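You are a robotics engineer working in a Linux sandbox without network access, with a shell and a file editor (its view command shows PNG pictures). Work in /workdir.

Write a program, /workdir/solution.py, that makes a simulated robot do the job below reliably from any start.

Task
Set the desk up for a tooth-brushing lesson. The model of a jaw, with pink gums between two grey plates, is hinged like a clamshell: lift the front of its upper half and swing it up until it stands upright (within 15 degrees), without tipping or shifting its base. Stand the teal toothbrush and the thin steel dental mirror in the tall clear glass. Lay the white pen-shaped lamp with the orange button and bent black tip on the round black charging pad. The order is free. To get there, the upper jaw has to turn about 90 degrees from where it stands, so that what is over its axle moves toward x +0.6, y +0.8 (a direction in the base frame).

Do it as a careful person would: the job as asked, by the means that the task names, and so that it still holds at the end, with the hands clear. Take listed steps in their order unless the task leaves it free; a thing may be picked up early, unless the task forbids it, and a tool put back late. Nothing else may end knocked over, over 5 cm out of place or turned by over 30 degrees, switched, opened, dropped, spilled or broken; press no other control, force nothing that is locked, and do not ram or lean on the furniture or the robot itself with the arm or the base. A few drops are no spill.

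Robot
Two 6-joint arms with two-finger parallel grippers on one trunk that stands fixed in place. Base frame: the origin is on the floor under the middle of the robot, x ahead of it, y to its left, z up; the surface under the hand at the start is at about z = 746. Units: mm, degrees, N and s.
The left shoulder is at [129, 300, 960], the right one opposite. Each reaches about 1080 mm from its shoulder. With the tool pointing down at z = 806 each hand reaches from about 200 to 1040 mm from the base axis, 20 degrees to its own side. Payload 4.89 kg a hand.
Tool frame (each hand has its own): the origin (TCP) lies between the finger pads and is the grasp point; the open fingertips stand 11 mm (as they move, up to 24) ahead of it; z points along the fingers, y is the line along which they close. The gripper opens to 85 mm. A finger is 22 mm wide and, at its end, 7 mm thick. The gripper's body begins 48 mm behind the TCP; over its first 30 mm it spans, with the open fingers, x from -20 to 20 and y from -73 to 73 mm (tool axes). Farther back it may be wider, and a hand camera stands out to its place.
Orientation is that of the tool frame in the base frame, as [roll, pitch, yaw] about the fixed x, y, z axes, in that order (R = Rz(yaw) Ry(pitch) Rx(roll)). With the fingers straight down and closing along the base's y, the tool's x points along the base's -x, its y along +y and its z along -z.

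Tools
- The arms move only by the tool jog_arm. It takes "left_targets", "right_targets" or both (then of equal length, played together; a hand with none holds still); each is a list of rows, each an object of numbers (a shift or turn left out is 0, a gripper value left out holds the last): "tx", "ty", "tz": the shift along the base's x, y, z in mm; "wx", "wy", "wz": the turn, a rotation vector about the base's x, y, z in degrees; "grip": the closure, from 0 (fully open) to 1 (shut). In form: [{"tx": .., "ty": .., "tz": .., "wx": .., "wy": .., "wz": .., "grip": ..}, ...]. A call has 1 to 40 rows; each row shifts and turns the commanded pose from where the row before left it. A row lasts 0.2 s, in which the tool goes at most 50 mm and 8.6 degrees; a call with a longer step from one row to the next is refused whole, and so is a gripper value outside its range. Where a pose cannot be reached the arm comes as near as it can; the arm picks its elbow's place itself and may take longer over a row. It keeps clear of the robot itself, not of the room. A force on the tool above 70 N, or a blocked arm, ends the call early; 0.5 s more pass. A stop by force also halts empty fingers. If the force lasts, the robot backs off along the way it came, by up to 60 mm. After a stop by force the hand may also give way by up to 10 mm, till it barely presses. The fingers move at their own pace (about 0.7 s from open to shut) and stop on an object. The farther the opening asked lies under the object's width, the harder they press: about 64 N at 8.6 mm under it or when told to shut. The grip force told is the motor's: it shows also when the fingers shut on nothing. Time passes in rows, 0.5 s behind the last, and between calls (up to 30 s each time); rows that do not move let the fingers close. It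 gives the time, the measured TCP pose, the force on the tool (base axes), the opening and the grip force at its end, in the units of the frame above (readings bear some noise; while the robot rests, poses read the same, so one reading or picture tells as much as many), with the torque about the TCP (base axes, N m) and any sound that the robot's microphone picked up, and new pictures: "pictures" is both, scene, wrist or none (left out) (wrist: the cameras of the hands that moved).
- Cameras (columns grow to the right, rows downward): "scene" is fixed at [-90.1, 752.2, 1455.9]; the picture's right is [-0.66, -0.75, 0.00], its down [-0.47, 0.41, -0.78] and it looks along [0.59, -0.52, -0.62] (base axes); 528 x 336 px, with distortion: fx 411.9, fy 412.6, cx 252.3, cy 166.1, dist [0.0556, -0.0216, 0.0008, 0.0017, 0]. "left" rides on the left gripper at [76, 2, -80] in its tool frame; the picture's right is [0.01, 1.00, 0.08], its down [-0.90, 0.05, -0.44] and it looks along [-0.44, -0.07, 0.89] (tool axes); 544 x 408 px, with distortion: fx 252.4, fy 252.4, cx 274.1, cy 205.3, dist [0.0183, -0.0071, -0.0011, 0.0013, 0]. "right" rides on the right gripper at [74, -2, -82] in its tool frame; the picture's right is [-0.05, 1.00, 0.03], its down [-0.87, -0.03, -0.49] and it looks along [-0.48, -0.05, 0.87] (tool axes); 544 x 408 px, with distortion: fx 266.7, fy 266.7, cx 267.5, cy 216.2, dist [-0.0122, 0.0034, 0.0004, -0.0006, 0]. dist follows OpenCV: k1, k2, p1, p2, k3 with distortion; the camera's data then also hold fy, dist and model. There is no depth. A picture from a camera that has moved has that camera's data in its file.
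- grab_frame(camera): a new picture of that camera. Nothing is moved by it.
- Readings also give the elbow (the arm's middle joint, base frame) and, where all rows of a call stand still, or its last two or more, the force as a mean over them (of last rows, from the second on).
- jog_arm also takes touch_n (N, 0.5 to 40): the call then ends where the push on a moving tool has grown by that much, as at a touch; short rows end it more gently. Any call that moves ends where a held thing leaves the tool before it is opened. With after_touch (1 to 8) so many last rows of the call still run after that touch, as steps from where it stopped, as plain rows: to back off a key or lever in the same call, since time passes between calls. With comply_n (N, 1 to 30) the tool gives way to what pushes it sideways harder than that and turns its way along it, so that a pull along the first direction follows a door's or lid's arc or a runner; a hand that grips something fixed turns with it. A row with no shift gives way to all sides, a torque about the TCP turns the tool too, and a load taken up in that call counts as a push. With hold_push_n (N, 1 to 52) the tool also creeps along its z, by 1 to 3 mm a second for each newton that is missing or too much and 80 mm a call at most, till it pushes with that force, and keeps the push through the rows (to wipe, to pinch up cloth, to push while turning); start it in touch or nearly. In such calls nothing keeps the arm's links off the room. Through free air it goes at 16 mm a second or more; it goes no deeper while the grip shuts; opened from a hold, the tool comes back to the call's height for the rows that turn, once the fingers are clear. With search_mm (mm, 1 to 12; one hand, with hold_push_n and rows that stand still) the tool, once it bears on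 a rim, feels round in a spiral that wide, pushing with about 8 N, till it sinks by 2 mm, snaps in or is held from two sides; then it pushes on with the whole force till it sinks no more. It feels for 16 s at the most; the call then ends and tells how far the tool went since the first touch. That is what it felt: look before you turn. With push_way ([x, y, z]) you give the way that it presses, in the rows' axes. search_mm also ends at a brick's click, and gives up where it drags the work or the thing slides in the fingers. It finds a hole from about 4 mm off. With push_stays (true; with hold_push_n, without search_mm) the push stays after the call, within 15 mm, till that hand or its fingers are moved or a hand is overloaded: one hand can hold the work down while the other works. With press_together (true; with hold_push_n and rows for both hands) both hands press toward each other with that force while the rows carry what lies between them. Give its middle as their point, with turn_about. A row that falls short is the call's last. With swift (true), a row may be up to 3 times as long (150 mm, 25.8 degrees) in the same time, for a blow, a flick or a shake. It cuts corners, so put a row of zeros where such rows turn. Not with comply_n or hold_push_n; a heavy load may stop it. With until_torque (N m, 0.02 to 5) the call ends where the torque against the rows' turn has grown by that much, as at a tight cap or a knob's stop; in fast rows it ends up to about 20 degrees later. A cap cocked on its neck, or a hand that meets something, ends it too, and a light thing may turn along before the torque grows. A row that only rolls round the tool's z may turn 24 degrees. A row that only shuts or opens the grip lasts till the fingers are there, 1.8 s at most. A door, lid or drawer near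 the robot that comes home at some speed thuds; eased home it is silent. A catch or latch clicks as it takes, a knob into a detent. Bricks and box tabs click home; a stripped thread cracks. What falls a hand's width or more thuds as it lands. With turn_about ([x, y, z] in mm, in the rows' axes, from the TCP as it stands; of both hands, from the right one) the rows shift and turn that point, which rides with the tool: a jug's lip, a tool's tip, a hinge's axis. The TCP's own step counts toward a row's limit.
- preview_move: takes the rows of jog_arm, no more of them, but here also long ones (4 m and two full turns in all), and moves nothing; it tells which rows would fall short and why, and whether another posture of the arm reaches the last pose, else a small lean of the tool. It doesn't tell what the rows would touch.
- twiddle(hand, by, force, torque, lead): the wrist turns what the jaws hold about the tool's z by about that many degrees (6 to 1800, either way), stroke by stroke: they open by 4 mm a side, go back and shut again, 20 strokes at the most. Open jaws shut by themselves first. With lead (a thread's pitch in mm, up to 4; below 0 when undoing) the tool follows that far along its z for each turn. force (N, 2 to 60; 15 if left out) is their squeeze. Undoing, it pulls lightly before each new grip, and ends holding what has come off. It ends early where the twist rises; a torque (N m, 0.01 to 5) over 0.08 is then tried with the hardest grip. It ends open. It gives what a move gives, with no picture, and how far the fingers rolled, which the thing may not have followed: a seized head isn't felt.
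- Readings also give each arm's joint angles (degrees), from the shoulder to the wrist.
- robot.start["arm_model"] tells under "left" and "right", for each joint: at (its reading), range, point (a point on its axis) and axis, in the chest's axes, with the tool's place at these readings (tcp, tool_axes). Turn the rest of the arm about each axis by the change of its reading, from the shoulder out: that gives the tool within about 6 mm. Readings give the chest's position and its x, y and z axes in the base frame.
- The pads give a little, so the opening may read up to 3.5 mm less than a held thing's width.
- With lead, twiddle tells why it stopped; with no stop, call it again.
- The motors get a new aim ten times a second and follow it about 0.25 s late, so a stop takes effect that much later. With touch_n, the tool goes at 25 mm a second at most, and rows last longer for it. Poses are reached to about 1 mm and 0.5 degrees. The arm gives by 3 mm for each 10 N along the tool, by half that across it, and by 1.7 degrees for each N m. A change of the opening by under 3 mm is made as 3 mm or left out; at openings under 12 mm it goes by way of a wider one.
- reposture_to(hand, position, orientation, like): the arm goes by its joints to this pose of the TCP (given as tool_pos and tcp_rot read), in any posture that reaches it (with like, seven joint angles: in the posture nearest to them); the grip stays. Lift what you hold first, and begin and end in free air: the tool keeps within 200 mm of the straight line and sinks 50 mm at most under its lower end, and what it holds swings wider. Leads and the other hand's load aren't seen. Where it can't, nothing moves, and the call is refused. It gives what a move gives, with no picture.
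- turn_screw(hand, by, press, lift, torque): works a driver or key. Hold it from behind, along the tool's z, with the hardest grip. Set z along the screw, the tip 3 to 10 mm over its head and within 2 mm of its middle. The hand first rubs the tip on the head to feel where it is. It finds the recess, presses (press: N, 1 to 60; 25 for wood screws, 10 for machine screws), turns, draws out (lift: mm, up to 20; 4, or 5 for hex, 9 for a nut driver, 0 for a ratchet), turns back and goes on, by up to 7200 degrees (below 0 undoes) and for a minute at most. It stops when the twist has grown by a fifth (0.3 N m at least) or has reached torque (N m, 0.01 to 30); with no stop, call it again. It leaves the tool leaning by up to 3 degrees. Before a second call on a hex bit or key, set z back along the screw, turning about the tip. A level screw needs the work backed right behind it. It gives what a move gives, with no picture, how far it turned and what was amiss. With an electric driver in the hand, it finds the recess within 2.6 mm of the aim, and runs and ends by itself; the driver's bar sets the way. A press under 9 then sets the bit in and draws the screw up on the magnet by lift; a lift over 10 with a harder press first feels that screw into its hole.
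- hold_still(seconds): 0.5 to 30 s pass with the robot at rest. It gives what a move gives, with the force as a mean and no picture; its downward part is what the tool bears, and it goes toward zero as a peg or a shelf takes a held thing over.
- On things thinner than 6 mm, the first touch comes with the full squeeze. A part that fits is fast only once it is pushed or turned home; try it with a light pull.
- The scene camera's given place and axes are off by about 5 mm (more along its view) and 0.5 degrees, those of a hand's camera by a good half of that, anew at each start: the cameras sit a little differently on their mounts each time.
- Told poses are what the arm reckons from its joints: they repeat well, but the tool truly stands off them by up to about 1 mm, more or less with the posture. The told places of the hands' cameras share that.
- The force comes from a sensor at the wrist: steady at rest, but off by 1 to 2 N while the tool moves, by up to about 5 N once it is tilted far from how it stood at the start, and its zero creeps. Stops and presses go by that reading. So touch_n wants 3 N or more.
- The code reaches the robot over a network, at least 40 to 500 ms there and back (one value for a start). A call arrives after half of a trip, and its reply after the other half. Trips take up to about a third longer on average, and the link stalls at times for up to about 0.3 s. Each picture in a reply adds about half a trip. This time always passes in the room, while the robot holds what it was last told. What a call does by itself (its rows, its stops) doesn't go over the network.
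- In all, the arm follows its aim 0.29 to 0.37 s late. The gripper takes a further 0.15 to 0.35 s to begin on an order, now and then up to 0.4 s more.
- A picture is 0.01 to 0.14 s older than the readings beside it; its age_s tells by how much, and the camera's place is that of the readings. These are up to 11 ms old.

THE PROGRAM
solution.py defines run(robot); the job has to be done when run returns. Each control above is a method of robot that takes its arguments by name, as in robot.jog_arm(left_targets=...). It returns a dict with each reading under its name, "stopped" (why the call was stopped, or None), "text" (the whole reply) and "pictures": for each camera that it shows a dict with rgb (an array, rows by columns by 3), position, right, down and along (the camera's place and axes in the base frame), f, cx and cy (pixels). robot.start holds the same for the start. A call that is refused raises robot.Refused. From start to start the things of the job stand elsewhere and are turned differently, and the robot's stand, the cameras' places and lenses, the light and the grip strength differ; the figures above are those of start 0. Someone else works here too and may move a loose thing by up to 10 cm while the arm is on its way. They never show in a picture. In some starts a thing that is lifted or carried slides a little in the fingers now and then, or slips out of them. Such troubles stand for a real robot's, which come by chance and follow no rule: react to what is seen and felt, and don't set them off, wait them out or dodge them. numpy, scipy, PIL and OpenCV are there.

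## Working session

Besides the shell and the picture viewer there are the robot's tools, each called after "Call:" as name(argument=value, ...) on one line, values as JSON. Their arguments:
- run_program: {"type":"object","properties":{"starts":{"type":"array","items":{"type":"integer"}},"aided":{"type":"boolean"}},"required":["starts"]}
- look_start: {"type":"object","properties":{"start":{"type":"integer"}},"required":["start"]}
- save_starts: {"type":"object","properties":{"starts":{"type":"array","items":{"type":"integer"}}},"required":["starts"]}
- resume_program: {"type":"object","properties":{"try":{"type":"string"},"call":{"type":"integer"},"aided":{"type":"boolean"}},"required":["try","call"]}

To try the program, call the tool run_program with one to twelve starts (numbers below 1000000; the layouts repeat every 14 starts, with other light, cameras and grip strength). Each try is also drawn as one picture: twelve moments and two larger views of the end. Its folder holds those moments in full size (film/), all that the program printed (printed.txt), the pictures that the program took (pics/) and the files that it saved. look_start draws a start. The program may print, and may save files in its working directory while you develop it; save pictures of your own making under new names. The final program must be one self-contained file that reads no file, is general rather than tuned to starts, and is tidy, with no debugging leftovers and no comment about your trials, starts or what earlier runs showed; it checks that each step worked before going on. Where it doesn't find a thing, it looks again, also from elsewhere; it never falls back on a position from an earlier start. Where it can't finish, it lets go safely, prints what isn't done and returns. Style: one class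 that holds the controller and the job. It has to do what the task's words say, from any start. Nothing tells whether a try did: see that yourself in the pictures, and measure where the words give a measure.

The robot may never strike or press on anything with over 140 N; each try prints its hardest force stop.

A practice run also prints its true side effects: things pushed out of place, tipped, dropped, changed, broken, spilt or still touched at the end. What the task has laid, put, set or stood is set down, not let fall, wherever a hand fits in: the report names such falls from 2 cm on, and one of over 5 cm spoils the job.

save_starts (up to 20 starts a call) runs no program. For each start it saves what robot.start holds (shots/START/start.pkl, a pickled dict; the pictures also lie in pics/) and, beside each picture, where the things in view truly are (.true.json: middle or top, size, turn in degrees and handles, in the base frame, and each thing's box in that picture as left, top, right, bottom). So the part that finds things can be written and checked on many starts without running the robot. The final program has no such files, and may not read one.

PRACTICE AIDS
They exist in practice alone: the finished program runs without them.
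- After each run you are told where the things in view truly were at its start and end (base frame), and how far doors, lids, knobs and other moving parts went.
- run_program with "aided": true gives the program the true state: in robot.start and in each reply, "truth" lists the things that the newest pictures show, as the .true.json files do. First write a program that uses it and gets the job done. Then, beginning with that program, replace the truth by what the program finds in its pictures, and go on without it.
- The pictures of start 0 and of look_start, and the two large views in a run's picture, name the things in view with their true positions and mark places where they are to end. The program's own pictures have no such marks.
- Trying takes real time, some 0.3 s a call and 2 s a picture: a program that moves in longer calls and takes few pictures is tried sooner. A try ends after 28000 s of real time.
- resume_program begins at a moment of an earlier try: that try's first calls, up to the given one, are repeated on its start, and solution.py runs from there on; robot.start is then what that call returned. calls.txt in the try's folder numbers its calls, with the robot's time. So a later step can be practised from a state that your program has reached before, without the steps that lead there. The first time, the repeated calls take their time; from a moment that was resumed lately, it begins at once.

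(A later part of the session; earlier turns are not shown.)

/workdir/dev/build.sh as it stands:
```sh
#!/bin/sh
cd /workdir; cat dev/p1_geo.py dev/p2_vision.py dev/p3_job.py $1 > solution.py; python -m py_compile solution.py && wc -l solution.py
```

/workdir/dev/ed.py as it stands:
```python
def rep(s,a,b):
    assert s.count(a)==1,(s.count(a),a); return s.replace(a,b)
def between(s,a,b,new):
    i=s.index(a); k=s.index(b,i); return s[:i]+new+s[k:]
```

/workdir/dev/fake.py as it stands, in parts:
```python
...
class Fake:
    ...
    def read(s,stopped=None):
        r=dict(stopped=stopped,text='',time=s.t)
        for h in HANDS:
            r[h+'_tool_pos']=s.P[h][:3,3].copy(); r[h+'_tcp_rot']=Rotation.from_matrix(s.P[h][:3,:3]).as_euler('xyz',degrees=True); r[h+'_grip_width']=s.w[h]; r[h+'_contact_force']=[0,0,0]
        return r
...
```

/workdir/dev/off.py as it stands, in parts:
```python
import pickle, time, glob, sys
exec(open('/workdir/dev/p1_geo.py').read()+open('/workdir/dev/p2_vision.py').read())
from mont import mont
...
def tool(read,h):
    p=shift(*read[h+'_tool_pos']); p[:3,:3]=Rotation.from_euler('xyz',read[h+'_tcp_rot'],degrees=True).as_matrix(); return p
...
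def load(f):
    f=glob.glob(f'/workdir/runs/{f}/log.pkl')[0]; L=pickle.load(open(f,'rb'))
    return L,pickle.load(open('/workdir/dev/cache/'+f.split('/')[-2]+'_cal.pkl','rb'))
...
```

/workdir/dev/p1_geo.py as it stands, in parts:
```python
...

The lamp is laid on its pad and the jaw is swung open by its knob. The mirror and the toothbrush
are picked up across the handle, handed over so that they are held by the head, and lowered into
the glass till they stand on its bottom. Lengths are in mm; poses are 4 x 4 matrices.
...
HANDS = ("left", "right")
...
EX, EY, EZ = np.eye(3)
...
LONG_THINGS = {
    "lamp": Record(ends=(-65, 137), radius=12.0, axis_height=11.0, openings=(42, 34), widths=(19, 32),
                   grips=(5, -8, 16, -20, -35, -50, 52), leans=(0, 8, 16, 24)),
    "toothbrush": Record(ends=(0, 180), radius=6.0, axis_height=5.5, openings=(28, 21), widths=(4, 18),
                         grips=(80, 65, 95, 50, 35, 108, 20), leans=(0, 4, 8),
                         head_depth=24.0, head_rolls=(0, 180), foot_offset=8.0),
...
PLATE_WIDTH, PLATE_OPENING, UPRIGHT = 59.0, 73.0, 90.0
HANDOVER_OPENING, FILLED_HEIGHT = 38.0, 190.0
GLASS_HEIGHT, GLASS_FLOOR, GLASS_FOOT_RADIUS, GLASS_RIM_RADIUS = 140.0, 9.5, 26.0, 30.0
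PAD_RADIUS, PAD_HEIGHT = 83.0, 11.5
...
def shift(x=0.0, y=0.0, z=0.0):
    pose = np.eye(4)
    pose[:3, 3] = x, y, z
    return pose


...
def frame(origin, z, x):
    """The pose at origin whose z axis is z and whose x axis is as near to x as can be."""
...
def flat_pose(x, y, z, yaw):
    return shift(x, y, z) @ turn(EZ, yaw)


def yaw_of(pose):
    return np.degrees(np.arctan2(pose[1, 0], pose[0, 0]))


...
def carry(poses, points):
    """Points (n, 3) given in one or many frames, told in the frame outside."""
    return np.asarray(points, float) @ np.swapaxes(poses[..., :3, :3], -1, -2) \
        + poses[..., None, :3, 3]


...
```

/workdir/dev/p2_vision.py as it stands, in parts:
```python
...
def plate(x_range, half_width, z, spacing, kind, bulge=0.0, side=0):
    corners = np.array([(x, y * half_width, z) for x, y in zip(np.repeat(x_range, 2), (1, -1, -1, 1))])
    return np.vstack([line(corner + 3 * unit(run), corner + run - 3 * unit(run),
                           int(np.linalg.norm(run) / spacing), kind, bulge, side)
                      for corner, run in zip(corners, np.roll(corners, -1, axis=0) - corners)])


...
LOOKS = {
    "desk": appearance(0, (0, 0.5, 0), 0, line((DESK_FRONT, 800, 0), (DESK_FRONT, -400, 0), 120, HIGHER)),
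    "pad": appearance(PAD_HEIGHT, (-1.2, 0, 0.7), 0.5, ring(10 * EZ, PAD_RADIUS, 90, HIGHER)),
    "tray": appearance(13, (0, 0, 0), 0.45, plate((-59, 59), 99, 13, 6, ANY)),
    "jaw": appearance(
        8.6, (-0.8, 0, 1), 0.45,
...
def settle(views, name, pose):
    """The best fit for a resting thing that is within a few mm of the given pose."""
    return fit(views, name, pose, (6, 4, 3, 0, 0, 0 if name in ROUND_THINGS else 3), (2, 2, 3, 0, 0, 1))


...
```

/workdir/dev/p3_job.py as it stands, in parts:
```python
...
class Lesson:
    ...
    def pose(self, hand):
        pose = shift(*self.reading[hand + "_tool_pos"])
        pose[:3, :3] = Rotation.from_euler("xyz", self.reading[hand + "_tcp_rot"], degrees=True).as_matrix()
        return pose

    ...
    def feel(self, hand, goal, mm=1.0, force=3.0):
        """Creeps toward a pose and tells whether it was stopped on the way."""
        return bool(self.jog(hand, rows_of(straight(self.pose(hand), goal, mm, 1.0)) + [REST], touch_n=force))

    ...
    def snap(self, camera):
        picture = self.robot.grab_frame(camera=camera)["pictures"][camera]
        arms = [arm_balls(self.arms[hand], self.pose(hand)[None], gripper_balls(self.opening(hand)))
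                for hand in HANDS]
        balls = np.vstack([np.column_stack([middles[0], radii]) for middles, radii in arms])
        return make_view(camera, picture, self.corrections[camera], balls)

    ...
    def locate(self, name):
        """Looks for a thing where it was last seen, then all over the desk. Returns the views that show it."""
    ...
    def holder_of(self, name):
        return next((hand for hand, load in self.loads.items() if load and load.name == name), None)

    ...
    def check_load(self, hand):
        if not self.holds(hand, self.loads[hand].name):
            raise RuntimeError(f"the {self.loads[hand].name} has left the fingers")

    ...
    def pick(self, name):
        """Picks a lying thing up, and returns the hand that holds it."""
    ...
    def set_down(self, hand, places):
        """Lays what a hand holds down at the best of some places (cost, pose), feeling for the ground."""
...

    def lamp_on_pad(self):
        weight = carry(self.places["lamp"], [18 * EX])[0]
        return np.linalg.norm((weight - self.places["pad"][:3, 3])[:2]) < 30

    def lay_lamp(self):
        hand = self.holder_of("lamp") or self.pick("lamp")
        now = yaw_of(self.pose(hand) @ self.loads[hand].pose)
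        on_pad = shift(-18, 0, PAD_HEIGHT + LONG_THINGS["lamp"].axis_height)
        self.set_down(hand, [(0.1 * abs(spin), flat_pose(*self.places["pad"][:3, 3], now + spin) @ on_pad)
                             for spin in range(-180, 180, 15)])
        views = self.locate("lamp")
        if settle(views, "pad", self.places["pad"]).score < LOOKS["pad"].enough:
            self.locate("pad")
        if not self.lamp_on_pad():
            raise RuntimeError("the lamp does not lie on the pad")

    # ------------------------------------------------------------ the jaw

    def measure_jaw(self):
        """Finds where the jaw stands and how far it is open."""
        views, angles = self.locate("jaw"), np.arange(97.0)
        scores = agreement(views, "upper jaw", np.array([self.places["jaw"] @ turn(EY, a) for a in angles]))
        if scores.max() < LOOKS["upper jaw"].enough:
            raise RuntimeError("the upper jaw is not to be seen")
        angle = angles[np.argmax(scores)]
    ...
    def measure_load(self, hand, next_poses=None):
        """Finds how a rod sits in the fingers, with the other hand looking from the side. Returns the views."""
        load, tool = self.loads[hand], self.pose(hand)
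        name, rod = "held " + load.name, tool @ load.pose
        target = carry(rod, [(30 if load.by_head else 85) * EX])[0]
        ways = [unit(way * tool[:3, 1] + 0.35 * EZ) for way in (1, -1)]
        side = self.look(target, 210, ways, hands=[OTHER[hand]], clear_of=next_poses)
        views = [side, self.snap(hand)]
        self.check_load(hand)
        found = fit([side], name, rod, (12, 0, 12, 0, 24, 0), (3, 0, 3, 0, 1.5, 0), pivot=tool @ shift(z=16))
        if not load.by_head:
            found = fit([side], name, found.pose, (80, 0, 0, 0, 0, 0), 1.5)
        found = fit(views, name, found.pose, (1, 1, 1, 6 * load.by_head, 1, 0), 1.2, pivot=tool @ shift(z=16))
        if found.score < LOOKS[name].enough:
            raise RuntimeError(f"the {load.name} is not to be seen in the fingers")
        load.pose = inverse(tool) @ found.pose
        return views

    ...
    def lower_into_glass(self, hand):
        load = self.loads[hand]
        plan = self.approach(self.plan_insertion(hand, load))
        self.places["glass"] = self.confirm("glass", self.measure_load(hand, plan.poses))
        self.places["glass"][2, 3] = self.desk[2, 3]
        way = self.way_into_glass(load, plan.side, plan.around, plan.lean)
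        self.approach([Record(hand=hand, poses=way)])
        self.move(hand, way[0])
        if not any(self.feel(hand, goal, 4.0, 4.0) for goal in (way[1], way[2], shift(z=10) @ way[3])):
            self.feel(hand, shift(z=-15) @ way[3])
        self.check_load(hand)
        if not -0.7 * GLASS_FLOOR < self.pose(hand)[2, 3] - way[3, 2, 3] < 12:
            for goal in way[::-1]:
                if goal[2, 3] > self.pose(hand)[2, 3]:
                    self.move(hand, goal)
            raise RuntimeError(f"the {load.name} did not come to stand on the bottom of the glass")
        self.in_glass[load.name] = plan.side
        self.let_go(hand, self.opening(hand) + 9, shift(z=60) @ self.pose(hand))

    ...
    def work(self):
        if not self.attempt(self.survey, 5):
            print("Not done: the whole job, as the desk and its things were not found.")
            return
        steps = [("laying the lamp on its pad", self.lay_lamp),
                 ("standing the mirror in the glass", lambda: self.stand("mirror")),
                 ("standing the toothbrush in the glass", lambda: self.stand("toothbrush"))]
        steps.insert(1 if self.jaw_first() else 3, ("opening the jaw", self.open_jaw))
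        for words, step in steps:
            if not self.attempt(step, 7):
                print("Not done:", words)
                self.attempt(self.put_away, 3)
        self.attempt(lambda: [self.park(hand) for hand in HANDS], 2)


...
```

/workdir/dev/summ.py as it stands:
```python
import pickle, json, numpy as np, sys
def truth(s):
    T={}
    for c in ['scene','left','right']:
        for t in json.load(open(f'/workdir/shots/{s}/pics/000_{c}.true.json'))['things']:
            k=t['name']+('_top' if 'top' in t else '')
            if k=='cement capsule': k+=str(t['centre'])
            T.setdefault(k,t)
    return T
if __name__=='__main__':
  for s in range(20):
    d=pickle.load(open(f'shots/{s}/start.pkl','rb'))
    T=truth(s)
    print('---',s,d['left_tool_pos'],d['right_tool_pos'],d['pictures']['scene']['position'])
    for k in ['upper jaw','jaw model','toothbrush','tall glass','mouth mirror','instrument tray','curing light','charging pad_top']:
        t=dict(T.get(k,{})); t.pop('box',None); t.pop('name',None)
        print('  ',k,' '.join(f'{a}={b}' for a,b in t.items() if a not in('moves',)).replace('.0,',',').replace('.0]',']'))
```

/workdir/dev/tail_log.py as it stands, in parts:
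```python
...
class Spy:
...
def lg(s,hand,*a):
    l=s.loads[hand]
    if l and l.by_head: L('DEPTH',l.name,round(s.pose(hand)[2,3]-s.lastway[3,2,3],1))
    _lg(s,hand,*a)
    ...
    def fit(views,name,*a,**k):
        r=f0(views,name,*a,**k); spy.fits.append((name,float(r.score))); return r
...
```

```bash
cd /workdir/dev; export OMP_NUM_THREADS=1; python - <<'EOF'
from ed import *
s=open('p3_job.py').read()
s=between(s,'''        found = fit([side], name, rod, (12, 0, 12''','''        if found.score < LOOKS[name].enough:
            raise RuntimeError(f"the {load.name} is not to be seen in the fingers")''','''        pinch = frame(carry(tool, [16 * EZ])[0], np.cross(rod[:3, 0], tool[:3, 1]), rod[:3, 0])
        slide = 15 if load.by_head else 42
        found = fit([side], name, rod, (slide, 0, 12, 0, 24, 0), (3, 0, 3, 0, 1.5, 0), pivot=pinch)
        found = fit(views, name, found.pose, (slide, 1, 1, 0, 1, 6 * load.by_head), 1.2, pivot=pinch)
''')
s=between(s,'''        if not any(self.feel(hand, goal, 4.0, 4.0) for goal in (way[1]''','''            for goal in way[::-1]:''','''        touched = any(self.feel(hand, goal, 4.0, 4.0) for goal in (way[1], way[2], shift(z=10) @ way[3])) \\
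            or self.feel(hand, shift(z=-20) @ way[3])
        self.check_load(hand)
        at_bottom = touched and self.pose(hand)[2, 3] < way[3, 2, 3] + 12
        seen = max(settle([self.snap(camera)], "glass", self.places["glass"]).score for camera in HANDS)
        if not at_bottom or seen < 0.6 * LOOKS["glass"].enough:
''')
s=between(s,'''    def lamp_on_pad(self):''','''    # ------------------------------------------------------------ the jaw''','''    def lamp_on_pad(self):
        views = self.locate("lamp")
        if settle(views, "pad", self.places["pad"]).score < LOOKS["pad"].enough:
            self.locate("pad")
        weight = carry(self.places["lamp"], [LAMP_BALANCE * EX])[0]
        return np.linalg.norm((weight - self.places["pad"][:3, 3])[:2]) < 30

    def lay_lamp(self):
        hand = self.holder_of("lamp") or self.pick("lamp")
        now = yaw_of(self.pose(hand) @ self.loads[hand].pose)
        on_pad = shift(-LAMP_BALANCE, 0, PAD_HEIGHT + LONG_THINGS["lamp"].axis_height)
        self.set_down(hand, [(0.1 * abs(spin), flat_pose(*self.places["pad"][:3, 3], now + spin) @ on_pad)
                             for spin in range(-180, 180, 15)])
        if not self.lamp_on_pad():
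            raise RuntimeError("the lamp does not lie on the pad")

    def keep_lamp(self):
        if self.holder_of("lamp") or not self.lamp_on_pad():
            self.lay_lamp()

''')
s=rep(s,'''("opening the jaw", self.open_jaw))
''','''("opening the jaw", self.open_jaw))
        steps.append(("leaving the lamp on its pad", self.keep_lamp))
''')
open('p3_job.py','w').write(s)
s=open('p1_geo.py').read()
s=rep(s,'HANDOVER_OPENING, FILLED_HEIGHT = 38.0, 190.0','HANDOVER_OPENING, FILLED_HEIGHT, LAMP_BALANCE = 38.0, 190.0, 18.0')
s=rep(s,'swung open by its knob. The mirror and the toothbrush\nare picked','swung open by its upper plate. The mirror and the\ntoothbrush are picked')
open('p1_geo.py','w').write(s)
s=open('tail_log.py').read()
s=rep(s,"round(s.pose(hand)[2,3]-s.lastway[3,2,3],1))","round(s.pose(hand)[2,3]-s.lastway[3,2,3],1),[round(v,2) for a,v in s.robot.fits[-2:]])")
open('tail_log.py','w').write(s)
EOF
(timeout 560 python fake.py 1 0 1 2 3 4 5 6 > /tmp/a.txt & timeout 560 python fake.py 1 7 8 9 10 11 12 13 > /tmp/b.txt; wait); cat /tmp/a.txt /tmp/b.txt | cut -c1-220 | uniq -c
```

```text
      1 == 0/1 sim 378 cpu 15 pics 45 jaw 90 jaw+68 R:lamp@5/0 L:mirr@58/0 R:mirr@158/30 L:toot@80/0 R:toot@180/30 L:jaw/44
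      1 == 1/1 sim 445 cpu 16 pics 47 jaw 90 toothbrush+49 R:lamp@52/0 L:mirr@58/0 R:mirr@158/45 L:toot@80/4 R:toot@180/45 R:jaw/24 R:jaw/51
      1 == 2/1 sim 384 cpu 16 pics 45 jaw 90 glass+67 R:lamp@19/12 R:jaw/44 L:mirr@58/0 R:mirr@158/30 L:toot@98/12 R:toot@180/33
      1 == 3/1 sim 423 cpu 16 pics 45 jaw 90 glass+73 R:lamp@5/0 L:jaw/44 L:mirr@58/0 R:mirr@158/45 L:toot@80/0 R:toot@180/45
      1 == 4/1 sim 467 cpu 21 pics 49 jaw 90 jaw+50 R:lamp@5/0 R:jaw/64 R:mirr@25/30 L:mirr@83/45 R:mirr@157/25 R:toot@80/0 L:toot@38/100 R:toot@179/25
      1 == 5/1 sim 383 cpu 14 pics 45 jaw 90 toothbrush+23 R:lamp@5/0 L:jaw/48 L:mirr@72/0 R:mirr@158/45 L:toot@80/0 R:toot@180/45
      1 == 6/1 sim 428 cpu 15 pics 47 jaw 90 glass+23 R:lamp@-11/12 R:jaw/24 R:jaw/23 L:mirr@58/0 R:mirr@158/30 L:toot@80/0 R:toot@180/45
      1 == 7/1 sim 375 cpu 15 pics 45 jaw 90 lamp+99 R:lamp@55/12 R:jaw/36 L:mirr@58/0 R:mirr@158/45 L:toot@80/0 R:toot@180/45
      1 == 8/1 sim 408 cpu 14 pics 45 jaw 90 lamp+71 R:lamp@-55/22 L:jaw/52 L:mirr@58/0 R:mirr@158/45 L:toot@80/0 R:toot@180/45
      1 == 9/1 sim 388 cpu 17 pics 45 jaw 90 glass+87 R:lamp@5/0 L:jaw/44 L:mirr@58/0 R:mirr@158/45 L:toot@80/0 R:toot@179/25
      1 == 10/1 sim 380 cpu 15 pics 45 jaw 90 glass+61 R:lamp@5/0 R:jaw/44 L:mirr@58/0 R:mirr@158/45 L:toot@80/0 R:toot@180/45
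      1 == 11/1 sim 401 cpu 15 pics 45 jaw 90 glass+34 R:lamp@5/16 L:jaw/44 L:mirr@58/0 R:mirr@158/30 L:toot@80/0 R:toot@180/45
      1 == 12/1 sim 397 cpu 14 pics 45 jaw 90 lamp+88 R:lamp@10/22 L:mirr@58/0 R:mirr@158/30 L:toot@80/0 R:toot@180/45 L:jaw/44
      1 == 13/1 sim 408 cpu 15 pics 47 jaw 90 toothbrush+93 R:lamp@5/0 L:jaw/24 L:jaw/39 L:mirr@58/0 R:mirr@158/45 L:toot@80/0 R:toot@180/45
```

```bash
cd /workdir/dev; export OMP_NUM_THREADS=1; ./build.sh dev/tail_log.py; nohup sh -c 'for j in 2 3 4 5 6 7; do nice python fake.py $j 0 1 2 3 4 5 6 7 8 9 10 11 12 13; done' > /tmp/jit.txt 2>&1 &
```

```text
1457 solution.py
```

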